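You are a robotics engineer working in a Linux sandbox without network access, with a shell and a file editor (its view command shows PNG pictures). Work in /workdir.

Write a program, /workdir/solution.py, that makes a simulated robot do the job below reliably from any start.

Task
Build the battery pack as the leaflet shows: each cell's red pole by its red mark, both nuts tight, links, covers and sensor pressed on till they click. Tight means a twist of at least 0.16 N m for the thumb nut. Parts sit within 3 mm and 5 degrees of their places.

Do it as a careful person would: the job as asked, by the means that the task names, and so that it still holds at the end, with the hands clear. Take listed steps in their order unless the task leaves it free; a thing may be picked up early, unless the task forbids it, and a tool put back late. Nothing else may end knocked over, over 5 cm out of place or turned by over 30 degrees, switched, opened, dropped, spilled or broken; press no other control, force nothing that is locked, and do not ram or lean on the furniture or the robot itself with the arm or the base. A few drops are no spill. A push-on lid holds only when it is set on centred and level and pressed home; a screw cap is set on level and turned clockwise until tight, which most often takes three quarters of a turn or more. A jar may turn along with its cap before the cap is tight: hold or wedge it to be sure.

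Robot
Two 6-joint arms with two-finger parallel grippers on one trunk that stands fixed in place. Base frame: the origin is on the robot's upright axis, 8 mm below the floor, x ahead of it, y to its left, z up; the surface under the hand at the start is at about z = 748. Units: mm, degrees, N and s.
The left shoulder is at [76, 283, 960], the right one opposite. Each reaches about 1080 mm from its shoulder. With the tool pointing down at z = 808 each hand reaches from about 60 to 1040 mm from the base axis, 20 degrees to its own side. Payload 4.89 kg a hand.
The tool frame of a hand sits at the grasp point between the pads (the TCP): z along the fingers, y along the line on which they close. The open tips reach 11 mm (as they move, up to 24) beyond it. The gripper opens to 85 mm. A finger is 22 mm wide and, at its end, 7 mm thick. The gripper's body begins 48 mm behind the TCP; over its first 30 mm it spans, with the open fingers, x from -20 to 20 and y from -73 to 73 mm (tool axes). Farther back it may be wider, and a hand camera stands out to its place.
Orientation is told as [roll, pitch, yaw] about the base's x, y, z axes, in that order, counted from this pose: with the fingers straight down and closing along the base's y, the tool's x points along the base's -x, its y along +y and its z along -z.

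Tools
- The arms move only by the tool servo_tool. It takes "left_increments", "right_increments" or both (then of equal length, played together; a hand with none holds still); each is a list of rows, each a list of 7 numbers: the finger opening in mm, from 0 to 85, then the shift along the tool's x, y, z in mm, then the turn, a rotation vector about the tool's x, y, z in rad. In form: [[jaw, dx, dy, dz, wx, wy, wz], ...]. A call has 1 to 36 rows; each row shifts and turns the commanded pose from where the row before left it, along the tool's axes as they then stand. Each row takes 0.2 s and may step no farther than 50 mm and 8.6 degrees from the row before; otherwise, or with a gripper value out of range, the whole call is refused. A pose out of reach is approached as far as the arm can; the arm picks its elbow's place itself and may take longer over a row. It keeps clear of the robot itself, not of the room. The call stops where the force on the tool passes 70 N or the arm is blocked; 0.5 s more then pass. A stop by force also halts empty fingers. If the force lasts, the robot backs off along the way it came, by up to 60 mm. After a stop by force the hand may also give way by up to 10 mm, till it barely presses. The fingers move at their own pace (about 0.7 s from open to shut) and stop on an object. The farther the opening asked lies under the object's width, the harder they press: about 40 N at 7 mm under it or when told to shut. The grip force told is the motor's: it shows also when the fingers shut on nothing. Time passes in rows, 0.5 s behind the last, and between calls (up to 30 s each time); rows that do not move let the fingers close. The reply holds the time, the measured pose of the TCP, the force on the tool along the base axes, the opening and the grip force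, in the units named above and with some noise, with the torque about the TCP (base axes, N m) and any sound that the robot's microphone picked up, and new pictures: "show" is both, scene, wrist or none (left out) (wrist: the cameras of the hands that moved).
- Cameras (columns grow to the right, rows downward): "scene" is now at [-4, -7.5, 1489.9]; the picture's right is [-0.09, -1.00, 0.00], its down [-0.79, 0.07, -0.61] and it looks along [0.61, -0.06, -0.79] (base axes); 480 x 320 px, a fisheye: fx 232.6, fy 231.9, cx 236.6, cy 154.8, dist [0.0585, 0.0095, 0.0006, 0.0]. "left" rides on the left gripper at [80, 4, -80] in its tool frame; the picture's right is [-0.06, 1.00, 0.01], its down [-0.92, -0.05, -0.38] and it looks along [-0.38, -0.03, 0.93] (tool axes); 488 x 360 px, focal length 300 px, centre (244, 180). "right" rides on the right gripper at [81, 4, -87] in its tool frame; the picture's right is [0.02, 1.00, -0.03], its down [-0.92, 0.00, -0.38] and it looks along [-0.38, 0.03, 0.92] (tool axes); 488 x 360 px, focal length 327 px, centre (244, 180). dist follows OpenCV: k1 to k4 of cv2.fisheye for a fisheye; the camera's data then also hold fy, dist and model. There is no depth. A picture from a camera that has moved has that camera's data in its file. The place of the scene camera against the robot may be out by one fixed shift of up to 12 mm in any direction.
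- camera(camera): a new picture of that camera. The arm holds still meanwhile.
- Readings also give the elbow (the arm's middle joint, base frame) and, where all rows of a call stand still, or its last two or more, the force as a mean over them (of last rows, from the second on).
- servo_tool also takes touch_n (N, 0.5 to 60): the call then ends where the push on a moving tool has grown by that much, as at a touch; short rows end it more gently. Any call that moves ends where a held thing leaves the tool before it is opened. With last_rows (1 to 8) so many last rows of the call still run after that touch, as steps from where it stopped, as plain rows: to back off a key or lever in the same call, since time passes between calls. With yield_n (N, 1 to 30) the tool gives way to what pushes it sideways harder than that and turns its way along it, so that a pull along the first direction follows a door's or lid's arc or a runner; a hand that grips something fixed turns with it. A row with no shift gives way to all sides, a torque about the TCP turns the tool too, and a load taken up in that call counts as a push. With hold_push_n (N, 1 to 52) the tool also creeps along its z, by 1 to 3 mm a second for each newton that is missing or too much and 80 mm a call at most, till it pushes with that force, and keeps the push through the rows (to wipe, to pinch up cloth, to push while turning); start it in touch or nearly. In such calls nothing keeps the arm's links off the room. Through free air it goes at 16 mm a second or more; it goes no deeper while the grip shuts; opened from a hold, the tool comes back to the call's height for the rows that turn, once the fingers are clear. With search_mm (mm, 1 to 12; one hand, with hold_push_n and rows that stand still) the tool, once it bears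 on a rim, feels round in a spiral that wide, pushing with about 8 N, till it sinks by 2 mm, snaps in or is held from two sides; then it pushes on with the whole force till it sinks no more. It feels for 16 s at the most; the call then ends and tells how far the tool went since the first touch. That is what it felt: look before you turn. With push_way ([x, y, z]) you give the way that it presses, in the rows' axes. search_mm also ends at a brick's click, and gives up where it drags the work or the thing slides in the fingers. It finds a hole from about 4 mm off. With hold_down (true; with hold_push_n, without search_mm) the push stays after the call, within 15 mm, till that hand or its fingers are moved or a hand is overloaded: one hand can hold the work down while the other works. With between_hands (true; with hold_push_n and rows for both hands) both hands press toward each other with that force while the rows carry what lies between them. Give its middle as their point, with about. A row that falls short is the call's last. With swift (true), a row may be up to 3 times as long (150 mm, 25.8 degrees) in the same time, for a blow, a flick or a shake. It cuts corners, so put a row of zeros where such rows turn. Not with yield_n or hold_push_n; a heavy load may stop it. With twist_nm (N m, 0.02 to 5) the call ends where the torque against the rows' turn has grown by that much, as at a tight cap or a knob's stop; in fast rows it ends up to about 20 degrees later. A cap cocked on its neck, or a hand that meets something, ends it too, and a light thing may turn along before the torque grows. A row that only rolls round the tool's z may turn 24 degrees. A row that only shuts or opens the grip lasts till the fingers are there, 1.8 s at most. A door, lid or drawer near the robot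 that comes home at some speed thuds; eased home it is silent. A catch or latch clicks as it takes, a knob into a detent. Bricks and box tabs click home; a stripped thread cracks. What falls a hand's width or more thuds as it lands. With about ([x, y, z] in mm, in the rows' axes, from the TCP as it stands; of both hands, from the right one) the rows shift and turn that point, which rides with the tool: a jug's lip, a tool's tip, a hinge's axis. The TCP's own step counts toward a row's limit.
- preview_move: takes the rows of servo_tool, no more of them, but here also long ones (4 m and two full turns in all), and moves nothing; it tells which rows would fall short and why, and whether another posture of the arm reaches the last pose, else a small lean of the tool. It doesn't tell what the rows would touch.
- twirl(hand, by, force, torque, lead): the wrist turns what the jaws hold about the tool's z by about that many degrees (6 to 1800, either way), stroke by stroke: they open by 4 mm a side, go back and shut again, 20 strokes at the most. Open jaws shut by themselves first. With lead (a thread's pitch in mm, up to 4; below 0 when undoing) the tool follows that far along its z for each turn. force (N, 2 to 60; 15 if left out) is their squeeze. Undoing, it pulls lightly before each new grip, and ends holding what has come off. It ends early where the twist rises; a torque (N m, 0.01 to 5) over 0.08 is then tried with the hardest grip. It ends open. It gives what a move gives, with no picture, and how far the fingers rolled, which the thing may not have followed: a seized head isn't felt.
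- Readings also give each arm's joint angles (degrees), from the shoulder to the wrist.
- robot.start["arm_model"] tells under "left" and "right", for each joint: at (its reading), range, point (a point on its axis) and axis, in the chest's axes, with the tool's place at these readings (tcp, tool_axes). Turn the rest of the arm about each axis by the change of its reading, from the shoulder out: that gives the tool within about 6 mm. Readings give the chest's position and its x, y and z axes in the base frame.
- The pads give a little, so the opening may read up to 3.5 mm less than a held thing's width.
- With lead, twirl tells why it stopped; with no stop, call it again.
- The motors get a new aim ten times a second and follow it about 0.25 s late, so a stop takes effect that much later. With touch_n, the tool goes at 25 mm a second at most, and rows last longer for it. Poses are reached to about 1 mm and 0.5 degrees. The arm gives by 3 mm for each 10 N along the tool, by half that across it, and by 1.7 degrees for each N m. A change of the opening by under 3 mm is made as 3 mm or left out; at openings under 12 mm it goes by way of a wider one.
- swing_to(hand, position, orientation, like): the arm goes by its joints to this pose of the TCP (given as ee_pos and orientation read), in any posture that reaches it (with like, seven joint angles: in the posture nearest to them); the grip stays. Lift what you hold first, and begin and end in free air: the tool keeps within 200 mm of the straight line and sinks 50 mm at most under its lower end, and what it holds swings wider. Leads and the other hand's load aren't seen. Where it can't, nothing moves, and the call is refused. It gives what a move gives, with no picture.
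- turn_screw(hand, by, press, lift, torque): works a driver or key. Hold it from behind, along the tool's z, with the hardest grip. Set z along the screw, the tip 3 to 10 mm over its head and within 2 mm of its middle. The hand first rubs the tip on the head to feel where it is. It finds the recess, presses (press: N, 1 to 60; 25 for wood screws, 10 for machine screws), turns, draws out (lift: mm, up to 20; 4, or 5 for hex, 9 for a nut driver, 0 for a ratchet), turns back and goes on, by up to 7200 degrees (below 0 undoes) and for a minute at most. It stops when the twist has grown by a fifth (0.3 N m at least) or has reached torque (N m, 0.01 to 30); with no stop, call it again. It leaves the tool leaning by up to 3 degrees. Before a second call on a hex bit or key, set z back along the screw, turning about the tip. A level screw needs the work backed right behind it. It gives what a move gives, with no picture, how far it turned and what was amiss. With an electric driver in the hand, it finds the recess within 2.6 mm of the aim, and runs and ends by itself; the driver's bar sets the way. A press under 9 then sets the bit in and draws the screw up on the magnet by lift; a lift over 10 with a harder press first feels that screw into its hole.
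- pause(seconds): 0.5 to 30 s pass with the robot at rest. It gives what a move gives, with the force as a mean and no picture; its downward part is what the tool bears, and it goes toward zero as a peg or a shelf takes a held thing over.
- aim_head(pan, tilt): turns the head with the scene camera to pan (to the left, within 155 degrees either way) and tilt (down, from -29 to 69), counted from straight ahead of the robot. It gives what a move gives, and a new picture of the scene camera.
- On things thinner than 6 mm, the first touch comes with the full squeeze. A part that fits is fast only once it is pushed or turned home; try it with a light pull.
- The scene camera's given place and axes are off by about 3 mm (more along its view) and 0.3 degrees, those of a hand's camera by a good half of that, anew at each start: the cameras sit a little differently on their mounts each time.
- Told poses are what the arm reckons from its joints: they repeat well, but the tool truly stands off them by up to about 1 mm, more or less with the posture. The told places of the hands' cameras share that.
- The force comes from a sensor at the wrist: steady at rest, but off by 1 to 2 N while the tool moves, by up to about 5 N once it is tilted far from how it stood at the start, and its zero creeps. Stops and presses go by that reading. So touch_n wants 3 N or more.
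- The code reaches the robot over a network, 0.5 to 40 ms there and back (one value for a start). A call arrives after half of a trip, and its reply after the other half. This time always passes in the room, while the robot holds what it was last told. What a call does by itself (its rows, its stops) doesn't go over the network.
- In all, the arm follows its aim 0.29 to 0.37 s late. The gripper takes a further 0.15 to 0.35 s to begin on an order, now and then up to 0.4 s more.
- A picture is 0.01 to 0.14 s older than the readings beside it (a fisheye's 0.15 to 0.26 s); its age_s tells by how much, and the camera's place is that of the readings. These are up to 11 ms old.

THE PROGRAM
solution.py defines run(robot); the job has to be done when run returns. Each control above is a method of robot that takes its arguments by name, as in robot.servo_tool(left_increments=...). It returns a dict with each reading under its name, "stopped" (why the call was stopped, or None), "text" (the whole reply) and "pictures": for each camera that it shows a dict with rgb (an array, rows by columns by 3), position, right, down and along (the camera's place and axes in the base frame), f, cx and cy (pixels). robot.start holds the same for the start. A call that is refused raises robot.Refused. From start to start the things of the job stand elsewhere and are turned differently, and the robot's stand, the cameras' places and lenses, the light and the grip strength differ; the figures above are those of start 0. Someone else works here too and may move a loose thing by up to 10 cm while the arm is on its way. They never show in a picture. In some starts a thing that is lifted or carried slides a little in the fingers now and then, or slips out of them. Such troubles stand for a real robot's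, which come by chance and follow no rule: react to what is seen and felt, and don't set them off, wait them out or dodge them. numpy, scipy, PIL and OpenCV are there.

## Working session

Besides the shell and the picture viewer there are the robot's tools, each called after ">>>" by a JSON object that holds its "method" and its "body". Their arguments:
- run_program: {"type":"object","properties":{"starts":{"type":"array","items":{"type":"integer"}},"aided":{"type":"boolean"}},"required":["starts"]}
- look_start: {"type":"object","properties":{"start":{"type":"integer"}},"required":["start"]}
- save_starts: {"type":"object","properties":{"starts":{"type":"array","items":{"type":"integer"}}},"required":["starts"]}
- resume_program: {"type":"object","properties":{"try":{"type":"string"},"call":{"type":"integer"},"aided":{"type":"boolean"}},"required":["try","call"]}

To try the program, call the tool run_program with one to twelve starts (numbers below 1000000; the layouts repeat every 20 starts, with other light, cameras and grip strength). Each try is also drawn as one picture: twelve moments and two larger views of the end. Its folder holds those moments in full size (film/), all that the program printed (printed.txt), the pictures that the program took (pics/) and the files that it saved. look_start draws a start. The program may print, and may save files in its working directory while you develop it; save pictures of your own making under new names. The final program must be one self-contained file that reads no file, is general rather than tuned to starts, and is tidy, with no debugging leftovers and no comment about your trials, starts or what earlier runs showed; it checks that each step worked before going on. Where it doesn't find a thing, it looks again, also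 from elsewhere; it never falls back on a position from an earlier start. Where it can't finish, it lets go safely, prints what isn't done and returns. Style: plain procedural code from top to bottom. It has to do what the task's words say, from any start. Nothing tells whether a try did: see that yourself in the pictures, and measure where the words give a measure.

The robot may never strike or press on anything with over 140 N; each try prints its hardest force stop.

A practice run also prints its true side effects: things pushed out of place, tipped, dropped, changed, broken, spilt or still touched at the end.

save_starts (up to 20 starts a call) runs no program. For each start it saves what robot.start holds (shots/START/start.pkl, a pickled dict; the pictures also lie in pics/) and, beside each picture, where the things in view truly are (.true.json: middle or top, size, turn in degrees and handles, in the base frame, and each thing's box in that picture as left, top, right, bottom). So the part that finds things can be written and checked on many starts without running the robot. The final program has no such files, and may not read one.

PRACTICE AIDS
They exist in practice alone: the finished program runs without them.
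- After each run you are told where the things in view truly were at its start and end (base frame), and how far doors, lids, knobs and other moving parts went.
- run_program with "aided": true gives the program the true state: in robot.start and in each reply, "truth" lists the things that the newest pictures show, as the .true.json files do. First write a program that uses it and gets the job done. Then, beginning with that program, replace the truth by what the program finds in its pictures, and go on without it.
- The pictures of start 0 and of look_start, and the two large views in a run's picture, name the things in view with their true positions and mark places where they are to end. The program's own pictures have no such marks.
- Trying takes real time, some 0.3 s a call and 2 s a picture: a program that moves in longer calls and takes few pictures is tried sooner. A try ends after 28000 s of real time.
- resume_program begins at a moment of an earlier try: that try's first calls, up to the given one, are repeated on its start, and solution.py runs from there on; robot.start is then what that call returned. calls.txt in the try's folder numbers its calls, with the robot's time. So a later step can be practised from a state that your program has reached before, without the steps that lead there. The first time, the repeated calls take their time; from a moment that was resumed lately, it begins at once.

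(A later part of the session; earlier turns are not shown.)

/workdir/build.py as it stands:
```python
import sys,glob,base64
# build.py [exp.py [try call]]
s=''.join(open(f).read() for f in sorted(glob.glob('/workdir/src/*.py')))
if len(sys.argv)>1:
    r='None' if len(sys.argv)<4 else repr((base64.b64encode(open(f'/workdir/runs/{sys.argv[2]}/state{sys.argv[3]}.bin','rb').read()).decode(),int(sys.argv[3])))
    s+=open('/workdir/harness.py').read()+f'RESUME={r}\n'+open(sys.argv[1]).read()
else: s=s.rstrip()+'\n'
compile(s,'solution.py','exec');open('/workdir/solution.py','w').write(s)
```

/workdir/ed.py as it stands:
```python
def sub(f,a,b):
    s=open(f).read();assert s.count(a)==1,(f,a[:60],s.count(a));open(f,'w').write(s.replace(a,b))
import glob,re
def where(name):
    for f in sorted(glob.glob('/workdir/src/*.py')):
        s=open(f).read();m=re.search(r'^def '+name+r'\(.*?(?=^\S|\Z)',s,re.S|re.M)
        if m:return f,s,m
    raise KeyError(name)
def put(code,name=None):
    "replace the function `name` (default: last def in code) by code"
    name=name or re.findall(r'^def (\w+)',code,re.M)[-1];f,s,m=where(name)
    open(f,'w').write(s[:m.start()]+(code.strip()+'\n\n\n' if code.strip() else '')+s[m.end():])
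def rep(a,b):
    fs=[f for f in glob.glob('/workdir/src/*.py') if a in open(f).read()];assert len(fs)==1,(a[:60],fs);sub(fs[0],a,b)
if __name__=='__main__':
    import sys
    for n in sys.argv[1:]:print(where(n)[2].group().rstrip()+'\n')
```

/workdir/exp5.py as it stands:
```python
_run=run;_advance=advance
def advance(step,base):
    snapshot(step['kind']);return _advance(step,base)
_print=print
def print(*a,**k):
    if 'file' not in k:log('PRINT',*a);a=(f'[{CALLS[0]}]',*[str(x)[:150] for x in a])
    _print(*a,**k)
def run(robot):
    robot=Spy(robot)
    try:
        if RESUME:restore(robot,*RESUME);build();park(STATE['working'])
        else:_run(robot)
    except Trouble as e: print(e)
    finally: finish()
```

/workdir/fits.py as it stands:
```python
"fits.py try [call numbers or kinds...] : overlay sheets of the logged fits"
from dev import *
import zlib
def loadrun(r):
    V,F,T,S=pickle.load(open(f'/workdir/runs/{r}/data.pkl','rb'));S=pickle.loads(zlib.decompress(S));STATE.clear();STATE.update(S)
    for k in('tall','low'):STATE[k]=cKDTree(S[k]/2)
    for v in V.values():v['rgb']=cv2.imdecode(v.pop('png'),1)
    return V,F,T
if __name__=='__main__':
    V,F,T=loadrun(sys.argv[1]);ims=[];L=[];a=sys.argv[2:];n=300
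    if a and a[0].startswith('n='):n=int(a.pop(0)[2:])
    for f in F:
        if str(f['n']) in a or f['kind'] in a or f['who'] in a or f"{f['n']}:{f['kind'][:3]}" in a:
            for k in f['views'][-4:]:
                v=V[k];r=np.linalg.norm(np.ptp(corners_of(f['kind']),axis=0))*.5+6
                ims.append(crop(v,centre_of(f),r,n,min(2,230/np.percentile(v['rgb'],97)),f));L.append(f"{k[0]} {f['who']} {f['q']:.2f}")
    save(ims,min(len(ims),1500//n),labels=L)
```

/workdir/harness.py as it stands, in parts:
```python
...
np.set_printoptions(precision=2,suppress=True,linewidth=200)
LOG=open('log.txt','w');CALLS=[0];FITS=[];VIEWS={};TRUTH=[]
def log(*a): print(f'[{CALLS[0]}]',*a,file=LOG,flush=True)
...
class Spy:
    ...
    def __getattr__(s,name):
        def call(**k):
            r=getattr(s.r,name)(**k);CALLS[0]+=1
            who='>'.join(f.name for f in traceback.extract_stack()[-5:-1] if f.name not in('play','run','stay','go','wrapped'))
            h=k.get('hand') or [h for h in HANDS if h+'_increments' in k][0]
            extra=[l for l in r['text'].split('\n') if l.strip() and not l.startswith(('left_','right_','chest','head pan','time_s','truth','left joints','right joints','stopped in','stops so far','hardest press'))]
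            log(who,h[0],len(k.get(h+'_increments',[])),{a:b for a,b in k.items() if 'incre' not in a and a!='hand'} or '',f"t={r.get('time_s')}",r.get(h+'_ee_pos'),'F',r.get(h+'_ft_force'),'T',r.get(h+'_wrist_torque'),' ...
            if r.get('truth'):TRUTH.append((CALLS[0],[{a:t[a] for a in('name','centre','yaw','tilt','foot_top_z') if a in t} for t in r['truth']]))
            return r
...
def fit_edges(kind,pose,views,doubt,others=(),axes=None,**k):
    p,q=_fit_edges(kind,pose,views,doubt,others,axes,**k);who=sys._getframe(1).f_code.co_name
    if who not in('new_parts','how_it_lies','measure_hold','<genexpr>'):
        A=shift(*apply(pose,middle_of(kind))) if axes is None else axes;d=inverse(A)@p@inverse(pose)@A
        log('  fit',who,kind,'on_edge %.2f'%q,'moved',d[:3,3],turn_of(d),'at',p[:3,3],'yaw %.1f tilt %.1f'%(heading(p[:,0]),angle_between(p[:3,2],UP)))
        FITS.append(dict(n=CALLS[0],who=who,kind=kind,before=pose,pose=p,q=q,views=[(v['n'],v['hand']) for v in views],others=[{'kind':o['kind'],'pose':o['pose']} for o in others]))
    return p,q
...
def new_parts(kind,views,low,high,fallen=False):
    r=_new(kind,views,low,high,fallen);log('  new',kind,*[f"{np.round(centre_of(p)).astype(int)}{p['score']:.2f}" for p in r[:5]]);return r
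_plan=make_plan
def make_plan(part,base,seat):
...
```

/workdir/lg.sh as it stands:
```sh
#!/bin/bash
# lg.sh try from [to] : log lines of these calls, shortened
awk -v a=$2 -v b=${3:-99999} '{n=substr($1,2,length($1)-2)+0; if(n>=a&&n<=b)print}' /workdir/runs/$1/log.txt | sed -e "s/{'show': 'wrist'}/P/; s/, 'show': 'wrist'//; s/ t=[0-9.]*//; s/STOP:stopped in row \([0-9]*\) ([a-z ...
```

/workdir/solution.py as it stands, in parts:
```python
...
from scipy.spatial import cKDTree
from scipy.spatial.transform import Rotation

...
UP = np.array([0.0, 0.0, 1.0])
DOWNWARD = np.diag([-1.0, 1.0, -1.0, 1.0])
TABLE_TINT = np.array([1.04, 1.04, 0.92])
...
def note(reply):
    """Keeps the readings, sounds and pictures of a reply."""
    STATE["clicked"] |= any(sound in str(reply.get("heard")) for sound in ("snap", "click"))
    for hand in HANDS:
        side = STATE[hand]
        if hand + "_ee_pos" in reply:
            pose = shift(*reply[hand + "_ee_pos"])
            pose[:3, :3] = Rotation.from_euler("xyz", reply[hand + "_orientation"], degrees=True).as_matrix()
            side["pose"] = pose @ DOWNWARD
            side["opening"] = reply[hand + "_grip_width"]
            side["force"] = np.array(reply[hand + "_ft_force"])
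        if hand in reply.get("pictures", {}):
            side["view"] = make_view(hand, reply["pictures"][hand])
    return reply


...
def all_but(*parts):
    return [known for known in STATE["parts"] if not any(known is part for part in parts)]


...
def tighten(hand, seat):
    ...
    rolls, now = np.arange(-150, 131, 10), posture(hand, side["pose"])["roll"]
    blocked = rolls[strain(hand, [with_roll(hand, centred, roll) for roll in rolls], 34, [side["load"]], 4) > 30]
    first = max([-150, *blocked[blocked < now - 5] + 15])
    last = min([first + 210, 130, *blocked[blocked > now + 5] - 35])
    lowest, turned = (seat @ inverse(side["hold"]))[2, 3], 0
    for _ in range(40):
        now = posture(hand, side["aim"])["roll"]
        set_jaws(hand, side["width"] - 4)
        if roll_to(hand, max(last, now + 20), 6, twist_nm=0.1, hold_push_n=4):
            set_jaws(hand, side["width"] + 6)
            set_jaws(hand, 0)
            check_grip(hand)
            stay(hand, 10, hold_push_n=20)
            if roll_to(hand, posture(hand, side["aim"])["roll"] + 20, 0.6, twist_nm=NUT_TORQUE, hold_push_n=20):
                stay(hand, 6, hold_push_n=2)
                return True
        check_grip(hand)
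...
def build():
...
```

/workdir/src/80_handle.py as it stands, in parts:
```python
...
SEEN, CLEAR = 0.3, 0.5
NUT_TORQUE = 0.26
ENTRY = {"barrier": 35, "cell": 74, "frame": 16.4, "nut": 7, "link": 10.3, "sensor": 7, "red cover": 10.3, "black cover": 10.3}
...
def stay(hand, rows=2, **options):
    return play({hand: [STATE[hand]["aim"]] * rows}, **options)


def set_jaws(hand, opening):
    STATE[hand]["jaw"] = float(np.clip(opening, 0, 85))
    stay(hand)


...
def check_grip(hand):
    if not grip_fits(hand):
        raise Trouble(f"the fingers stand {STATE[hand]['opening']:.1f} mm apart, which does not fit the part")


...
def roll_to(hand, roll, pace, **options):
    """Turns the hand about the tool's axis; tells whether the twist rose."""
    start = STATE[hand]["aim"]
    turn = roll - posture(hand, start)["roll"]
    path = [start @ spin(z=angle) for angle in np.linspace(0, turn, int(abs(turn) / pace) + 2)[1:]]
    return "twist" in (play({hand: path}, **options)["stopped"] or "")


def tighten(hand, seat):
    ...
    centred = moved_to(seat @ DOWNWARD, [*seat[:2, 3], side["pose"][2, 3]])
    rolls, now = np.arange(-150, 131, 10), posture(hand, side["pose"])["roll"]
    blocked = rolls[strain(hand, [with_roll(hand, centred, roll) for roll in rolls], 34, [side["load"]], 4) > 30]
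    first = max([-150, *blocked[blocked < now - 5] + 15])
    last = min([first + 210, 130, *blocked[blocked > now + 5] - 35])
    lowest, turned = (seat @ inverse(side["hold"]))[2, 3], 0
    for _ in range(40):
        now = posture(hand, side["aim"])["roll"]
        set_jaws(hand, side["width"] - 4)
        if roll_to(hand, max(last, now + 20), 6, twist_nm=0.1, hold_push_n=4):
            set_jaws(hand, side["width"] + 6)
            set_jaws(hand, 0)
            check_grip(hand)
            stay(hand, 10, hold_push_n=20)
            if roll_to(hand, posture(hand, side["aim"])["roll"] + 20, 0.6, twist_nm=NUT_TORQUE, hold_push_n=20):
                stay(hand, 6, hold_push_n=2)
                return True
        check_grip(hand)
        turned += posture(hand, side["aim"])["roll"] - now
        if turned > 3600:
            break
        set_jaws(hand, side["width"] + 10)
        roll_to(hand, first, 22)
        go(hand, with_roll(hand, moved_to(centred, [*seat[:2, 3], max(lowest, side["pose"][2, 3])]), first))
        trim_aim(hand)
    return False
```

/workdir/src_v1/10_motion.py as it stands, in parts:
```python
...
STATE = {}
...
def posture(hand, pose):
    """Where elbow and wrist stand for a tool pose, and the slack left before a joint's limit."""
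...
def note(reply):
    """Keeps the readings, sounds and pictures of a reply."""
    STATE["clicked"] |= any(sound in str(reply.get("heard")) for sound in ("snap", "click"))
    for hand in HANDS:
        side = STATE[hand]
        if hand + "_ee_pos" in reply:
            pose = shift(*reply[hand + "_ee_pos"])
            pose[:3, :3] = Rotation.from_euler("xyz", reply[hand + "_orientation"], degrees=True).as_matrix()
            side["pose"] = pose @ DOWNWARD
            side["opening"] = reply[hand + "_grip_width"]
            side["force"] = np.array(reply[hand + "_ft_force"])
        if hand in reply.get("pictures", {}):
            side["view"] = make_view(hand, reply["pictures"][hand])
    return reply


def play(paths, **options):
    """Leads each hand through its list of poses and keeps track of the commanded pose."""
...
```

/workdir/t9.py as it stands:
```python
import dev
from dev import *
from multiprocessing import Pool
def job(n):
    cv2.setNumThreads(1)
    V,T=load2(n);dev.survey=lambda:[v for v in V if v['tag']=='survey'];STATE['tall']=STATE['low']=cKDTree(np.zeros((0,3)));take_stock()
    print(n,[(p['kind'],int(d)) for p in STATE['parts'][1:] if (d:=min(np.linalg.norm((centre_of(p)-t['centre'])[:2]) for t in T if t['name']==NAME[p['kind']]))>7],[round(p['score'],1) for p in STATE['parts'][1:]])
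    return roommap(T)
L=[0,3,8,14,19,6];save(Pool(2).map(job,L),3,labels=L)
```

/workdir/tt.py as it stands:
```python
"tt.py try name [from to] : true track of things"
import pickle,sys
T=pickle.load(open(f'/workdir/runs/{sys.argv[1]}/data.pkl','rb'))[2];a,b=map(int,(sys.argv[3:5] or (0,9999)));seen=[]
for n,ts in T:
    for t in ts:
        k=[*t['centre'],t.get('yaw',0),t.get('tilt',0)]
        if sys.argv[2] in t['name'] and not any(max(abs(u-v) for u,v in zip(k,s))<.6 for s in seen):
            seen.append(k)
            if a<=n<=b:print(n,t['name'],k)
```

>>> {"method": "run_program", "body": {"starts": [19,4], "aided": true}}

```text
start 19: the program crashed; ended at 199 s after 40 calls; force stops 0; side effects: none; picture: runs/026_start19/film.png
truly, at the start (base frame, mm): prismatic cell middle [495.0, 183.0, 780.0], turned -77.0 degrees; prismatic cell middle [565.0, 261.0, 780.0], turned 137.0 degrees; prismatic cell middle [334.0, 169.0, 780.0], turned -114.0 degrees; prismatic cell middle [567.0, 343.0, 780.0], turned -71.0 degrees; heat barrier middle [679.0, 223.0, 770.0], turned -93.0 degrees; heat barrier middle [677.0, 180.0, 770.0], turned -93.0 degrees; heat barrier middle [674.0, 137.0, 770.0], turned -93.0 degrees; top frame middle [419.0, -314.0, 739.0], turned -83.0 degrees; thumb nut middle [745.0, -220.0, 743.0], turned 18.0 degrees; thumb nut middle [602.0, -458.0, 743.0], turned -50.0 degrees; cell link middle [739.0, -86.0, 742.0], turned 87.0 degrees; cell link middle [622.0, -229.0, 742.0], turned -166.0 degrees; cell link middle [683.0, -458.0, 742.0], turned -89.0 degrees; pole cover middle [682.0, -215.0, 743.0], turned 43.0 degrees; pole cover middle [686.0, -377.0, 743.0], turned 170.0 degrees; temperature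 sensor middle [673.0, -85.0, 741.0], turned 74.0 degrees
truly, at the end (base frame, mm): prismatic cell middle [495.0, 183.0, 780.0], turned -77.0 degrees; prismatic cell middle [565.0, 261.0, 780.0], turned 137.0 degrees; prismatic cell middle [334.0, 169.0, 780.0], turned -114.0 degrees; prismatic cell middle [567.0, 343.0, 780.0], turned -71.0 degrees; heat barrier middle [679.0, 223.0, 770.0], turned -93.0 degrees; heat barrier middle [677.0, 180.0, 770.0], turned -93.0 degrees; heat barrier middle [674.0, 137.0, 770.0], turned -93.0 degrees; top frame middle [419.0, -314.0, 739.0], turned -83.0 degrees; thumb nut middle [745.0, -220.0, 743.0], turned 18.0 degrees; thumb nut middle [602.0, -458.0, 743.0], turned -50.0 degrees; cell link middle [739.0, -86.0, 742.0], turned 87.0 degrees; cell link middle [622.0, -229.0, 742.0], turned -166.0 degrees; cell link middle [683.0, -458.0, 742.0], turned -89.0 degrees; pole cover middle [682.0, -215.0, 743.0], turned 43.0 degrees; pole cover middle [686.0, -377.0, 743.0], turned 170.0 degrees; temperature sensor middle [673.0, -85.0, 741.0], turned 74.0 degrees
Traceback (most recent call last):
  File "solution.py", line 1746, in run
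    else:_run(robot)
         ~~~~^^^^^^^
  File "solution.py", line 1669, in run
    build()
    ~~~~~^^
  File "solution.py", line 1655, in build
    step["done"] = advance(step, base)
                   ~~~~~~~^^^^^^^^^^^^
  File "solution.py", line 1737, in advance
    snapshot(step['kind']);return _advance(step,base)
                                  ~~~~~~~~^^^^^^^^^^^
  File "solution.py", line 1601, in advance
    if part.pop("lost", False) or not inspect(part):
                                      ~~~~~~~^^^^^^
  File "solution.py", line 1309, in inspect
    pose, on_edge, lead = (*where_expected(part, views), 1) if part["sure"] else (None, -1, 0)
                            ~~~~~~~~~~~~~~^^^^^^^^^^^^^
  File "solution.py", line 1713, in where_expected
    p,q=_where(part,views);log('  where',part['kind'],'on_edge %.2f'%q,'moved',(p-part['pose'])[:3,3],'at',p[:3,3],'yaw %.1f tilt %.1f'%(heading(p[:,0]),angle_between(p[:3,2],UP)))
        ~~~~~~^^^^^^^^^^^^
  File "solution.py", line 760, in where_expected
    near, far = (fit_edges(part["kind"], part["pose"], views, (2, 2, 2, *sway, 3), all_but(part), axes, reaches)
    ^^^^^^^^^
  File "solution.py", line 760, in <genexpr>
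    near, far = (fit_edges(part["kind"], part["pose"], views, (2, 2, 2, *sway, 3), all_but(part), axes, reaches)
                 ~~~~~~~~~^^^^^^^^^^^^^^^^^^^^^^^^^^^^^^^^^^^^^^^^^^^^^^^^^^^^^^^^^^^^^^^^^^^^^^^^^^^^^^^^^^^^^^
TypeError: fit_edges() takes from 4 to 6 positional arguments but 7 were given

start 4: the program crashed; ended at 198 s after 40 calls; force stops 0; side effects: none; picture: runs/026_start4/film.png
truly, at the start (base frame, mm): prismatic cell middle [622.0, 100.0, 785.0], turned 111.0 degrees; prismatic cell middle [722.0, 60.0, 785.0], turned 172.0 degrees; prismatic cell middle [611.0, 217.0, 785.0], turned -71.0 degrees; prismatic cell middle [686.0, 388.0, 785.0], turned 50.0 degrees; heat barrier middle [819.0, 198.0, 776.0], turned -95.0 degrees; heat barrier middle [815.0, 155.0, 776.0], turned -95.0 degrees; heat barrier middle [811.0, 114.0, 776.0], turned -95.0 degrees; top frame middle [547.0, -280.0, 745.0], turned -107.0 degrees; thumb nut middle [693.0, -256.0, 749.0], turned -115.0 degrees; thumb nut middle [798.0, -278.0, 749.0], turned 130.0 degrees; cell link middle [864.0, -286.0, 749.0], turned 23.0 degrees; cell link middle [869.0, -380.0, 749.0], turned -5.0 degrees; cell link middle [790.0, -502.0, 749.0], turned -107.0 degrees; pole cover middle [750.0, -424.0, 750.0], turned 102.0 degrees; pole cover middle [893.0, -434.0, 750.0], turned 60.0 degrees; temperature sensor middle [859.0, -87.0, 748.0], turned 25.0 degrees
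truly, at the end (base frame, mm): prismatic cell middle [622.0, 100.0, 785.0], turned 111.0 degrees; prismatic cell middle [722.0, 60.0, 785.0], turned 172.0 degrees; prismatic cell middle [611.0, 217.0, 785.0], turned -71.0 degrees; prismatic cell middle [686.0, 388.0, 785.0], turned 50.0 degrees; heat barrier middle [819.0, 198.0, 776.0], turned -95.0 degrees; heat barrier middle [815.0, 155.0, 776.0], turned -95.0 degrees; heat barrier middle [811.0, 114.0, 776.0], turned -95.0 degrees; top frame middle [547.0, -280.0, 745.0], turned -107.0 degrees; thumb nut middle [693.0, -256.0, 749.0], turned -115.0 degrees; thumb nut middle [798.0, -278.0, 749.0], turned 130.0 degrees; cell link middle [864.0, -286.0, 749.0], turned 23.0 degrees; cell link middle [869.0, -380.0, 749.0], turned -5.0 degrees; cell link middle [790.0, -502.0, 749.0], turned -107.0 degrees; pole cover middle [750.0, -424.0, 750.0], turned 102.0 degrees; pole cover middle [893.0, -434.0, 750.0], turned 60.0 degrees; temperature sensor middle [859.0, -87.0, 748.0], turned 25.0 degrees
Traceback (most recent call last):
  File "solution.py", line 1746, in run
    else:_run(robot)
         ~~~~^^^^^^^
  File "solution.py", line 1669, in run
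    build()
    ~~~~~^^
  File "solution.py", line 1655, in build
    step["done"] = advance(step, base)
                   ~~~~~~~^^^^^^^^^^^^
  File "solution.py", line 1737, in advance
    snapshot(step['kind']);return _advance(step,base)
                                  ~~~~~~~~^^^^^^^^^^^
  File "solution.py", line 1601, in advance
    if part.pop("lost", False) or not inspect(part):
                                      ~~~~~~~^^^^^^
  File "solution.py", line 1309, in inspect
    pose, on_edge, lead = (*where_expected(part, views), 1) if part["sure"] else (None, -1, 0)
                            ~~~~~~~~~~~~~~^^^^^^^^^^^^^
  File "solution.py", line 1713, in where_expected
    p,q=_where(part,views);log('  where',part['kind'],'on_edge %.2f'%q,'moved',(p-part['pose'])[:3,3],'at',p[:3,3],'yaw %.1f tilt %.1f'%(heading(p[:,0]),angle_between(p[:3,2],UP)))
        ~~~~~~^^^^^^^^^^^^
  File "solution.py", line 760, in where_expected
    near, far = (fit_edges(part["kind"], part["pose"], views, (2, 2, 2, *sway, 3), all_but(part), axes, reaches)
    ^^^^^^^^^
  File "solution.py", line 760, in <genexpr>
    near, far = (fit_edges(part["kind"], part["pose"], views, (2, 2, 2, *sway, 3), all_but(part), axes, reaches)
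                 ~~~~~~~~~^^^^^^^^^^^^^^^^^^^^^^^^^^^^^^^^^^^^^^^^^^^^^^^^^^^^^^^^^^^^^^^^^^^^^^^^^^^^^^^^^^^^^^
TypeError: fit_edges() takes from 4 to 6 positional arguments but 7 were given
```

```bash
cd /workdir && export OMP_NUM_THREADS=1 OPENBLAS_NUM_THREADS=1 && python - <<'E'
from ed import *
rep('all_but(part), axes, reaches)','all_but(part), axes, reaches=reaches)')
E
cat > mock.py <<'E'
"mock.py TRY CALL : runs build() of the harness build on a kinematic stand-in (no physics, fits stubbed) from a snapshot"
import sys,glob,base64,os,numpy as np
os.chdir('/tmp');G={}
exec(compile(''.join(open(f).read() for f in sorted(glob.glob('/workdir/src/*.py'))),'/workdir/solution.py','exec'),G)
S=G['STATE']
G['fit_edges']=lambda kind,pose,*a,**k:(pose,.9)
G['how_it_lies']=lambda kind,middle,views,others:(min(S['parts'],key=lambda p:np.linalg.norm(G['centre_of'](p)-middle))['pose'],.9,1)
exec(open('/workdir/harness.py').read(),G)
class R:
    Refused=KeyError;w=0;tw=0
    def reply(s,show=False):
        r={'text':'','stopped':None,'pictures':{}}
        for h in G['HANDS']:
            p=s.p[h];r.update({h+'_ee_pos':p[:3,3].round(1).tolist(),h+'_orientation':G['Rotation'].from_matrix((p@G['DOWNWARD'])[:3,:3]).as_euler('xyz',degrees=True),h+'_grip_width':s.j[h],h+'_ft_force':[0,0,0]})
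            c=p@s.m[h]
            if show:r['pictures'][h]=dict(rgb=np.zeros((36,48,3),np.uint8),position=c[:3,3],right=c[:3,0],down=c[:3,1],along=c[:3,2],f=30,cx=24,cy=18)
        return r
    def servo_tool(s,show=None,**k):
        for h in G['HANDS']:
            for row in k.get(h+'_increments',[]):
                assert np.linalg.norm(row[1:4])<=50 and np.degrees(np.linalg.norm(row[4:]))<=(24 if not any(row[1:6]) else 8.6) and 0<=row[0]<=85,row
                s.p[h]=s.p[h]@G['shift'](*row[1:4])@G['spin'](*np.degrees(row[4:]));s.j[h]=max(row[0],s.w)
                assert G['posture'](h,s.p[h])['slack']>-8,G['posture'](h,s.p[h])
        r=s.reply(show)
        if k.get('touch_n',0)>20:r['heard']='snap'
        if 'twist_nm' in k:s.tw+=1;r['stopped']='twist' if s.tw%5 in(4,0) else None
        return r
import pickle,zlib
b=open(f'/workdir/runs/{sys.argv[1]}/state{sys.argv[2]}.bin','rb').read();Z=pickle.loads(zlib.decompress(b))
r=R();r.p={h:Z[h]['aim'] for h in G['HANDS']};r.j={h:85 for h in r.p};r.m={h:Z[h]['mount'] for h in r.p};r.start=r.reply(True)
mp=G['make_plan']
def plan(*a):
    p=mp(*a);r.w=p.get('width',0);return p
G['make_plan']=plan
G['restore'](G['Spy'](r),base64.b64encode(b),0);G['build']();print('calls',G['CALLS']);os.system("grep ' plan' /tmp/log.txt | sed 's/.*plan //; s/ \\[.*//; s/lean //; s/cost //' | tr '\\n' ';'")
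E
python build.py exp5.py; time python mock.py 026_start19 38 2>&1 | tail -5; sed -i "s/if (d:=min(np.linalg.norm((centre_of(p)-t\['centre'\])\[:2\]) for t in T if t\['name'\]==NAME\[p\['kind'\]\]))>7/if p['kind']!='holder' and (d:=min(np.linalg.norm((centre_of(p)-t['centre'])[:2]) for t in T if t['name']==NAME[p['kind']]))>7/" t9.py; python t9.py | tail -6
```

```text
barrier left 0 0 case;barrier left 0 0 case;barrier left 0 0 case;cell left 0 5 case;cell left 0 2 case;cell left 0 2 case;cell left 0 5 case;frame right 0 0 case;nut right 0 0 frame;nut right 20 30 table;nut right 0 0 frame;link right 0 10 table;link right 34 36 frame;link right 0 17 table;link right 39 57 frame;link right 20 33 table;link right 34 37 frame;sensor right 34 7 holder;sensor right 0 0 frame;red cover right 34 83 frame;black cover right 34 30 table;black cover right 34 38 frame;calls [356]
0 [] [1.5, 1.3, 1.3, 1.1, 2.0, 1.9, 1.9, 1.9, 1.7, 1.7, 1.7, 1.6, 1.4, 2.0, 1.4, 1.7, 1.6]
8 [] [1.6, 1.6, 1.5, 1.4, 1.8, 1.8, 1.7, 1.6, 1.9, 1.8, 1.7, 1.5, 1.2, 2.0, 1.8, 1.9, 1.6]
19 [] [1.5, 1.5, 1.4, 1.3, 2.0, 1.9, 1.9, 1.9, 1.8, 1.8, 1.7, 1.7, 1.7, 2.1, 1.6, 1.7, 1.5]
3 [] [1.6, 1.5, 1.5, 1.4, 2.0, 2.0, 1.9, 2.0, 1.9, 1.9, 1.9, 1.7, 1.7, 2.2, 1.9, 1.8, 1.6]
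14 [] [1.3, 1.3, 1.2, 1.2, 2.0, 1.9, 1.9, 2.0, 1.9, 1.8, 1.8, 1.7, 1.7, 2.1, 1.6, 1.7, 2.0]
6 [] [1.5, 1.5, 1.4, 1.3, 1.9, 1.9, 1.8, 1.9, 1.9, 1.8, 1.7, 1.7, 1.7, 1.7, 1.5, 1.6, 2.0]
real	0m15.991s
user	0m15.943s
sys	0m0.043s
```

>>> {"method": "run_program", "body": {"starts": [19,4], "aided": true}}

```text
start 19: the program ran to its end; ended at 3222 s after 1869 calls; force stops 0; side effects: none; picture: runs/027_start19/film.png
truly, at the start (base frame, mm): prismatic cell middle [495.0, 183.0, 780.0], turned -77.0 degrees; prismatic cell middle [565.0, 261.0, 780.0], turned 137.0 degrees; prismatic cell middle [334.0, 169.0, 780.0], turned -114.0 degrees; prismatic cell middle [567.0, 343.0, 780.0], turned -71.0 degrees; heat barrier middle [679.0, 223.0, 770.0], turned -93.0 degrees; heat barrier middle [677.0, 180.0, 770.0], turned -93.0 degrees; heat barrier middle [674.0, 137.0, 770.0], turned -93.0 degrees; top frame middle [419.0, -314.0, 739.0], turned -83.0 degrees; thumb nut middle [745.0, -220.0, 743.0], turned 18.0 degrees; thumb nut middle [602.0, -458.0, 743.0], turned -50.0 degrees; cell link middle [739.0, -86.0, 742.0], turned 87.0 degrees; cell link middle [622.0, -229.0, 742.0], turned -166.0 degrees; cell link middle [683.0, -458.0, 742.0], turned -89.0 degrees; pole cover middle [682.0, -215.0, 743.0], turned 43.0 degrees; pole cover middle [686.0, -377.0, 743.0], turned 170.0 degrees; temperature sensor middle [673.0, -85.0, 741.0], turned 74.0 degrees
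truly, at the end (base frame, mm): prismatic cell middle [539.0, -77.0, 783.0], turned -149.0 degrees; prismatic cell middle [512.0, -93.0, 783.0], turned 31.0 degrees; prismatic cell middle [486.0, -108.0, 783.0], turned -149.0 degrees; prismatic cell middle [459.0, -124.0, 783.0], turned 30.0 degrees; heat barrier middle [473.0, -117.0, 776.0], turned -150.0 degrees; heat barrier middle [499.0, -101.0, 776.0], turned -149.0 degrees; heat barrier middle [525.0, -85.0, 776.0], turned -149.0 degrees; top frame middle [499.0, -101.0, 815.0], turned -150.0 degrees; thumb nut middle [565.0, -62.0, 825.0], turned -76.0 degrees; thumb nut middle [602.0, -458.0, 743.0], turned -50.0 degrees; cell link middle [739.0, -86.0, 742.0], turned 87.0 degrees; cell link middle [622.0, -229.0, 742.0], turned -166.0 degrees; cell link middle [683.0, -458.0, 742.0], turned -89.0 degrees; pole cover middle [682.0, -215.0, 743.0], turned 43.0 degrees; pole cover middle [686.0, -377.0, 743.0], turned 170.0 degrees; temperature sensor middle [673.0, -85.0, 741.0], turned 74.0 degrees
[1847] nut: it does not come free
[1857] nut: it does not come free
[1865] nut: the fingers met something on their way to it
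[1869] nut: no hand gets at it
[1869] giving up

start 4: the program ran to its end; ended at 3467 s after 1906 calls; force stops 0; side effects: none; picture: runs/027_start4/film.png
truly, at the start (base frame, mm): prismatic cell middle [622.0, 100.0, 785.0], turned 111.0 degrees; prismatic cell middle [722.0, 60.0, 785.0], turned 172.0 degrees; prismatic cell middle [611.0, 217.0, 785.0], turned -71.0 degrees; prismatic cell middle [686.0, 388.0, 785.0], turned 50.0 degrees; heat barrier middle [819.0, 198.0, 776.0], turned -95.0 degrees; heat barrier middle [815.0, 155.0, 776.0], turned -95.0 degrees; heat barrier middle [811.0, 114.0, 776.0], turned -95.0 degrees; top frame middle [547.0, -280.0, 745.0], turned -107.0 degrees; thumb nut middle [693.0, -256.0, 749.0], turned -115.0 degrees; thumb nut middle [798.0, -278.0, 749.0], turned 130.0 degrees; cell link middle [864.0, -286.0, 749.0], turned 23.0 degrees; cell link middle [869.0, -380.0, 749.0], turned -5.0 degrees; cell link middle [790.0, -502.0, 749.0], turned -107.0 degrees; pole cover middle [750.0, -424.0, 750.0], turned 102.0 degrees; pole cover middle [893.0, -434.0, 750.0], turned 60.0 degrees; temperature sensor middle [859.0, -87.0, 748.0], turned 25.0 degrees
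truly, at the end (base frame, mm): prismatic cell middle [683.0, -129.0, 789.0], turned -95.0 degrees; prismatic cell middle [688.0, -70.0, 789.0], turned -95.0 degrees; prismatic cell middle [686.0, -99.0, 789.0], turned 85.0 degrees; prismatic cell middle [680.0, -159.0, 789.0], turned 85.0 degrees; heat barrier middle [681.0, -144.0, 782.0], turned -95.0 degrees; heat barrier middle [684.0, -114.0, 782.0], turned -95.0 degrees; heat barrier middle [687.0, -85.0, 782.0], turned -95.0 degrees; top frame middle [685.0, -115.0, 820.0], turned -95.0 degrees; thumb nut middle [691.0, -39.0, 830.0], turned 136.0 degrees; thumb nut middle [798.0, -278.0, 749.0], turned 130.0 degrees; cell link middle [864.0, -286.0, 749.0], turned 23.0 degrees; cell link middle [790.0, -502.0, 749.0], turned -107.0 degrees; pole cover middle [750.0, -424.0, 750.0], turned 102.0 degrees; pack case middle [684.0, -115.0, 785.0], turned -95.0 degrees; paper towel roll middle [951.0, 285.0, 857.0], turned -73.0 degrees; leaflet middle [1052.0, -167.0, 867.0], turned -87.0 degrees
[1866] nut: it does not come free
[1876] nut: it does not come free
[1903] nut: the frame is not to be seen
[1906] nut: no hand gets at it
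[1906] giving up
```

```bash
cd /workdir; grep -n "tighten" runs/027_start19/log.txt | head -1 | cut -c1-20; grep "twist_nm" runs/027_start19/log.txt | head -18 | sed "s/advance>//g; s/tighten>roll_to//; s/'twist_nm'//; s/'hold_push_n'//; s/ t=[0-9.]*//; s/, /,/g" | cut -c1-250
```

```text
254:[173] tighten>se
[174]  r 12 {: 0.1,: 4} [571.0,-57.3,850.2] F [-0.6,0.6,4.3] T [-0.08,-0.06,0.04] w 22.1 24.6  
[179]  r 36 {: 0.1,: 4} [571.4,-57.3,847.6] F [-0.4,0.9,3.7] T [-0.12,-0.08,0.02] w 22.1 19.1  
[184]  r 35 {: 0.1,: 4} [570.5,-57.6,845.3] F [-1.0,-1.6,4.7] T [-0.2,-0.09,0.03] w 22.8 24.3  
[189]  r 36 {: 0.1,: 4} [570.4,-56.2,844.6] F [-0.8,1.5,4.4] T [-0.11,-0.05,0.01] w 22.1 20.5  
[194]  r 35 {: 0.1,: 4} [571.0,-58.0,844.5] F [0.1,1.1,2.0] T [-0.13,-0.07,0.01] w 21.6 19.1  
[199]  r 35 {: 0.1,: 4} [571.2,-57.5,845.2] F [-1.2,0.6,4.2] T [-0.11,-0.14,0.04] w 22.8 29.8  
[204]  r 36 {: 0.1,: 4} [570.7,-57.3,844.9] F [-0.3,0.7,4.0] T [-0.19,-0.04,0.03] w 22.1 20.5  
[209]  r 36 {: 0.1,: 4} [570.4,-56.2,844.8] F [-0.3,1.1,4.6] T [-0.14,0.16,0.03] w 21.6 19.4  
[214]  r 36 {: 0.1,: 4} [571.2,-58.0,844.7] F [0.6,0.7,1.6] T [-0.07,0.02,0.0] w 22.8 25.5  
[219]  r 35 {: 0.1,: 4} [570.9,-57.4,844.6] F [0.0,-0.9,3.9] T [-0.22,0.0,0.03] w 22.1 25.2  
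[224]  r 36 {: 0.1,: 4} [570.1,-57.3,844.6] F [0.1,1.2,1.9] T [-0.16,-0.02,-0.06] w 21.6 19.0 STOP:stopped in row 18 (right hand): the torque grew by the amount asked; the commanded pose is 
[229]  r 36 {: 0.1,: 4} [571.3,-57.4,845.7] F [-0.3,1.0,2.5] T [-0.31,-0.02,-0.15] w 21.1 19.5 STOP:stopped in row 3 (right hand): the torque grew by the amount asked; the commanded pose is  
[234]  r 36 {: 0.1,: 4} [571.4,-57.5,845.8] F [-0.3,1.6,1.5] T [-0.21,-0.06,-0.15] w 21.1 19.6 STOP:stopped in row 3 (right hand): the torque grew by the amount asked; the commanded pose is  
[239]  r 36 {: 0.1,: 4} [570.5,-57.1,845.8] F [0.3,1.9,1.0] T [-0.22,-0.1,-0.16] w 21.1 19.4 STOP:stopped in row 3 (right hand): the torque grew by the amount asked; the commanded pose is  
[244]  r 36 {: 0.1,: 4} [570.8,-57.2,845.8] F [-0.7,1.0,1.4] T [-0.04,-0.13,-0.16] w 21.1 18.9 STOP:stopped in row 3 (right hand): the torque grew by the amount asked; the commanded pose is  
[249]  r 36 {: 0.1,: 4} [570.9,-57.2,846.1] F [0.6,2.3,1.7] T [-0.34,-0.06,-0.15] w 21.1 19.1 STOP:stopped in row 3 (right hand): the torque grew by the amount asked; the commanded pose is  
[254]  r 36 {: 0.1,: 4} [571.1,-57.1,846.1] F [0.4,0.4,2.0] T [-0.17,-0.02,-0.12] w 21.1 19.2 STOP:stopped in row 2 (right hand): the torque grew by the amount asked; the commanded pose is  
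[259]  r 36 {: 0.1,: 4} [570.1,-57.3,846.0] F [0.0,0.5,1.0] T [0.0,-0.05,-0.12] w 21.1 15.7 STOP:stopped in row 2 (right hand): the torque grew by the amount asked; the commanded pose is  
```

```bash
cd /workdir && python - <<'E'
from ed import *
rep('return "twist" in (play(','return "torque" in (play(')
rep('''            side["force"] = np.array(reply[hand + "_ft_force"])
''','''            side["twist"] = reply[hand + "_wrist_torque"][2]
''')
put('''def turn_tight(hand):
    """Turns the seated nut slowly with the hardest grip, pressing down so that the pack stays; tells whether it is tight."""
    side = STATE[hand]
    set_jaws(hand, side["width"] + 6)
    unloaded = side["twist"]
    set_jaws(hand, 0)
    check_grip(hand)
    stay(hand, 10, hold_push_n=15)
    stopped = roll_to(hand, posture(hand, side["aim"])["roll"] + 20, 0.6, twist_nm=NUT_TORQUE, hold_push_n=15)
    twist = unloaded - side["twist"]
    stay(hand, 6, hold_push_n=2)
    return twist > 0.2 or stopped and twist > 0.16


'''+where('tighten')[2].group(),'tighten')
rep('''        set_jaws(hand, side["width"] - 4)
        if roll_to(hand, max(last, now + 20), 6, twist_nm=0.1, hold_push_n=4):
            set_jaws(hand, side["width"] + 6)
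            set_jaws(hand, 0)
            check_grip(hand)
            stay(hand, 10, hold_push_n=20)
            if roll_to(hand, posture(hand, side["aim"])["roll"] + 20, 0.6, twist_nm=NUT_TORQUE, hold_push_n=20):
                stay(hand, 6, hold_push_n=2)
                return True
''','''        set_jaws(hand, side["width"] - 5 if turned < 2400 else 0)
        if roll_to(hand, max(last, now + 20), 6, twist_nm=0.09, hold_push_n=4) and turn_tight(hand):
            return True
''')
rep('NUT_TORQUE = 0.26','NUT_TORQUE = 0.28')
sub('harness.py',"r=getattr(s.r,name)(**k);CALLS[0]+=1","assert CALLS[0]<LIMIT[0],'call limit';r=getattr(s.r,name)(**k);CALLS[0]+=1")
sub('harness.py',"CALLS=[0];","CALLS=[0];LIMIT=[1000];")
sub('mock.py',"_ft_force'","_wrist_torque'")
E
grep "snapshot nut" runs/027_start19/log.txt | head -1; n=$(grep "snapshot nut" runs/027_start19/log.txt | head -1 | tr -dc 0-9); python build.py exp5.py 027_start19 $n
```

```text
[161] === snapshot nut
```

>>> {"method": "resume_program", "body": {"try": "027_start19", "call": 161, "aided": true}}

```text
start 19: the program ran to its end; ended at 4156 s after 809 calls; force stops 0; side effects: none; picture: runs/028_start19/film.png
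truly, at the start (base frame, mm): prismatic cell middle [495.0, 183.0, 780.0], turned -77.0 degrees; prismatic cell middle [565.0, 261.0, 780.0], turned 137.0 degrees; prismatic cell middle [334.0, 169.0, 780.0], turned -114.0 degrees; prismatic cell middle [567.0, 343.0, 780.0], turned -71.0 degrees; heat barrier middle [679.0, 223.0, 770.0], turned -93.0 degrees; heat barrier middle [677.0, 180.0, 770.0], turned -93.0 degrees; heat barrier middle [674.0, 137.0, 770.0], turned -93.0 degrees; top frame middle [419.0, -314.0, 739.0], turned -83.0 degrees; thumb nut middle [745.0, -220.0, 743.0], turned 18.0 degrees; thumb nut middle [602.0, -458.0, 743.0], turned -50.0 degrees; cell link middle [739.0, -86.0, 742.0], turned 87.0 degrees; cell link middle [622.0, -229.0, 742.0], turned -166.0 degrees; cell link middle [683.0, -458.0, 742.0], turned -89.0 degrees; pole cover middle [682.0, -215.0, 743.0], turned 43.0 degrees; pole cover middle [686.0, -377.0, 743.0], turned 170.0 degrees; temperature sensor middle [673.0, -85.0, 741.0], turned 74.0 degrees
truly, at the end (base frame, mm): top frame middle [510.0, -94.0, 815.0], turned -151.0 degrees; thumb nut middle [577.0, -57.0, 825.0], turned -90.0 degrees; thumb nut middle [442.0, -131.0, 825.0], turned -150.0 degrees; cell link middle [491.0, -122.0, 826.0], turned -151.0 degrees; cell link middle [544.0, -93.0, 826.0], turned -151.0 degrees; cell link middle [502.0, -81.0, 826.0], turned 29.0 degrees; pole cover middle [682.0, -215.0, 743.0], turned 43.0 degrees; leaflet middle [911.0, -95.0, 878.0], turned -95.0 degrees; water bottle middle [468.0, 502.0, 831.0], turned 73.0 degrees; vent plug carton middle [890.0, -434.0, 757.0], turned -94.0 degrees
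[525] red cover: it is not to be seen
[563] red cover: it is not to be seen
[603] red cover: it is not to be seen
[646] red cover: it is not to be seen
[695] red cover: it is not to be seen
[738] red cover: it is not to be seen
[782] red cover: it is not to be seen
[826] red cover: it is not to be seen
[872] red cover: it is not to be seen
[918] red cover: it is not to be seen
[970] red cover: it is not to be seen
[970] giving up
```

```bash
cd /workdir; export OMP_NUM_THREADS=1; grep "turn_tight>roll" runs/028_start19/log.txt | sed "s/.*turn_tight//; s/{.*}//" | cut -c1-130;  grep ' plan' runs/028_start19/log.txt | sed 's/ *plan //; s/ \[.*//; s/lean //; s/cost //' | tr '\n' ';'; echo; n=$(grep "snapshot red" runs/028_start19/log.txt | head -1 | tr -dc 0-9); W=170 ./lg.sh 028_start19 $n 525 | grep -v "look_from\|park" | head -20; python fits.py 028_start19 n=250 $((n+2)) $((n+3)) $((n+4)) $((n+5))
```

```text
>roll_to r 34  t=931.3 [571.8, -57.0, 845.1] F [-1.5, 0.6, 3.5] T [-0.2, -0.12, -0.02] w 21.1 55.8 STOP:stopped in row 24 (right h
>roll_to r 34  t=946.7 [571.0, -56.9, 845.4] F [0.4, 1.6, 1.8] T [-0.11, -0.21, -0.12] w 22.3 55.4 STOP:stopped in row 4 (right ha
>roll_to r 34  t=960.9 [571.1, -56.5, 846.7] F [-1.2, 0.5, 3.3] T [-0.12, -0.15, -0.17] w 22.8 55.8 STOP:stopped in row 3 (right h
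>roll_to r 34  t=1219.3 [437.3, -132.6, 845.1] F [-0.7, 1.2, 3.4] T [-0.04, -0.04, -0.18] w 21.6 55.9 STOP:stopped in row 26 (righ
[163]nut right 0 0 frame;[256]nut right 20 30 table;[268]nut right 0 0 frame;[340]link right 34 37 frame;[355]link right 0 17 table;[367]link left 56 7 table;[378]link left 0 1 frame;[394]link right 20 32 table;[407]link right 34 36 frame;[426]sensor right 34 8 holder;[439]sensor right 0 0 frame;[456]red cover left 39 84 frame;
[452] advance>let_go r 7 P [513.3,-109.1,914.0] F [0.1,1.4,0.9] T [-0.17,0.0,0.0] w 18.8 0.0 
[452] fit advance sensor on_edge 0.52 moved [ 0.07 -0.07 -0.17] [ 0. 0. -0.] at [ 513.34 -108.87 818. ] yaw -150.9 tilt 0.0
[452] === snapshot red cover
[456] lies red cover on_edge 0.92 lead 0.26 at [ 695.66 -378.16 742.89] z axis [-0.99 0.17 0. ]
[456] plan red cover left lean 39 cost 84 frame [ 458.63 -104.72 817.88]
[459] where frame on_edge 0.63 moved [-0.32 0.04 -0.56] at [505.63 -95.6 811.52] yaw -150.9 tilt 1.6
[460] carry>take>travel l 20 P [652.1,-370.1,786.3] F [-1.9,0.0,0.0] T [-0.01,-0.17,0.09] w 31.6 0.0 
[460] fit take red cover on_edge 0.85 moved [ 0.92 -0.3 0. ] [-0. 0. -0.02] at [ 696.59 -378.46 742.89] yaw -99.5 tilt 90.0
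[461] carry>take l 10 {'touch_n': 4} [671.6,-373.7,761.8] F [-1.6,-0.3,0.1] T [0.02,-0.14,0.12] w 31.6 0.1 
[462] take>set_jaws l 2 [671.6,-373.7,761.8] F [-1.8,-0.8,-0.1] T [0.07,-0.17,0.18] w 15.1 55.6 
[463] carry>lift l 9 {'touch_n': 5} [671.9,-373.8,791.9] F [-1.8,-1.1,-0.5] T [0.09,-0.22,0.17] w 15.1 55.6 
[464] carry>insert>travel l 29 P [447.3,-90.2,874.0] F [-2.5,0.4,-0.7] T [-0.06,-0.27,0.25] w 15.1 55.4 
[464] fit hold red cover on_edge 0.95 moved [-0.12 -0.22 -0.11 0.01 0.01 0.01] at [ 456.93 -106.73 848.91]
[464] fit insert frame on_edge 0.37 moved [ 0.1 -0.01 -0.34] [-0. -0. 0.03] at [505.73 -95.6 811.52] yaw -150.8 tilt 1.6
[465] insert>go_exactly l 7 [444.8,-93.6,851.4] F [-2.0,0.8,4.5] T [-0.04,-0.2,0.18] w 15.1 55.2 
[466] carry>insert l 16 {'touch_n': 4} [444.8,-93.6,851.5] F [-1.9,0.6,0.6] T [-0.01,-0.17,0.19] w 15.1 55.5 TOUCH 3
[467] carry>insert l 2 P [444.8,-93.4,851.5] F [-2.3,0.6,0.2] T [0.0,-0.2,0.23] w 15.1 55.6 
[467] fit hold red cover on_edge 0.90 moved [ 0.33 0.3 -0.15 -0.02 0.04 0.02] at [ 454.6 -109.56 826.31]
[468] carry>insert l 4 {'hold_push_n': 10,'search_mm': 2,'push_way': [0.7836934573258398,-0.024927773850189128,0.6206473805918672]} [441.3,-94.2,845.6] F [-2.4,0.7,0.8] T
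[469] carry>insert l 10 {'touch_n': 4} [441.2,-94.3,845.4] F [-2.7,0.5,-0.2] T [-0.04,-0.24,0.24] w 15.1 56.5 TOUCH 4
```

```bash
cd /workdir && export OMP_NUM_THREADS=1; python - <<'E'
import pickle,zlib,numpy as np,glob
for f in sorted(glob.glob('runs/028_start19/state*.bin'),key=lambda f:int(f.split('state')[1][:-4]))[:13:2]:
    R=pickle.loads(zlib.decompress(open(f,'rb').read()))['case']['pose'][:3,:3];print('%.0e'%np.abs(R@R.T-np.eye(3)).max(),end=' ')
E
echo; W=190 ./lg.sh 028_start19 470 490 | grep -v "look_from\|park" | head -16; python tt.py 028_start19 cover 465 600; python tt.py 028_start19 frame 400 600
```

```text
2e-09 4e-08 8e-06 8e-06 1e-04 2e-03 3e-01 
[470] carry>insert l 2 P [441.2,-94.3,845.5] F [-2.6,0.3,-0.1] T [-0.01,-0.23,0.26] w 15.1 55.4 
[470] fit hold red cover on_edge 0.85 moved [ 0.03 -0.26 0.08 0.01 0.01 0.01] at [ 451.34 -110.98 820.68]
[471] insert>go_exactly l 4 [445.6,-94.1,850.0] F [-3.5,-1.4,-0.5] T [-0.04,-0.1,0.12] w 15.1 56.1 
[472] insert>go_exactly l 3 [446.0,-93.9,850.4] F [-2.9,-0.3,1.8] T [-0.15,-0.2,0.13] w 15.1 55.3 
[473] insert>go_exactly l 3 [445.9,-93.9,850.3] F [-3.5,-0.5,2.2] T [-0.13,-0.22,0.16] w 15.1 55.6 
[474] carry>insert l 16 {'touch_n': 4} [445.5,-94.1,849.8] F [-3.0,0.7,0.4] T [-0.09,-0.23,0.18] w 15.1 55.7 TOUCH 3
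[475] carry>insert l 2 P [445.7,-94.2,849.8] F [-4.8,-0.2,0.4] T [-0.05,-0.16,0.18] w 15.1 55.9 
[475] fit hold red cover on_edge 0.82 moved [-0.16 -0.06 -0.12 0. 0.03 0. ] at [ 455.19 -110.42 824.63]
[476] carry>insert l 4 {'hold_push_n': 10,'search_mm': 3,'push_way': [0.7815204724188187,-0.025037406540438067,0.6233769962582796]} [442.9,-91.3,842.7] F [-2.8,0.3,1.1] T [0.09,-0.19,0.29] w
[477] carry>insert l 8 {'touch_n': 4} [442.9,-91.2,842.6] F [-2.4,0.2,0.4] T [0.06,-0.19,0.26] w 15.1 55.7 TOUCH 4
[478] advance>bear_down l 11 {'touch_n': 12} [442.7,-91.1,842.5] F [-2.5,-0.1,1.3] T [0.06,-0.21,0.32] w 15.1 55.9 TOUCH 6
[479] advance>bear_down l 17 {'touch_n': 24} [442.8,-90.9,842.5] F [-2.2,0.1,1.7] T [-0.01,-0.23,0.27] w 15.1 55.1 TOUCH 11
[480] advance>bear_down l 23 {'touch_n': 38} [442.5,-90.8,842.1] F [-2.5,0.8,2.0] T [0.02,-0.21,0.28] w 15.1 55.8 TOUCH 16
[481] advance>bear_down l 31 {'touch_n': 54} [443.1,-89.7,840.9] F [-4.6,0.8,0.6] T [-0.02,-0.27,0.32] w 15.1 55.3 TOUCH 23
[482] let_go>set_jaws l 2 [443.0,-90.2,840.9] F [-3.0,0.6,2.2] T [-0.1,-0.24,0.31] w 22.8 0.0 
[483] advance>let_go l 7 P [419.4,-50.9,869.4] F [-2.2,0.3,-0.6] T [-0.05,-0.22,0.23] w 22.8 0.0 
465 pole cover [454.0, -109.0, 837.0, 119.0, 2]
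468 pole cover [451.0, -110.0, 831.0, 119.0, 3]
469 pole cover [451.0, -111.0, 831.0, 119.0, 3]
471 pole cover [455.0, -110.0, 835.0, 119.0, 2]
472 pole cover [455.0, -110.0, 836.0, 119.0, 2]
476 pole cover [453.0, -107.0, 828.0, 119.0, 3]
478 pole cover [453.0, -107.0, 828.0, 119.0, 4]
480 pole cover [452.0, -107.0, 828.0, 118.0, 3]
482 pole cover [453.0, -107.0, 828.0, 121.0, 0]
468 top frame [507.0, -95.0, 815.0, -151.0, 0]
471 top frame [508.0, -94.0, 815.0, -151.0, 0]
476 top frame [510.0, -94.0, 815.0, -151.0, 0]
```

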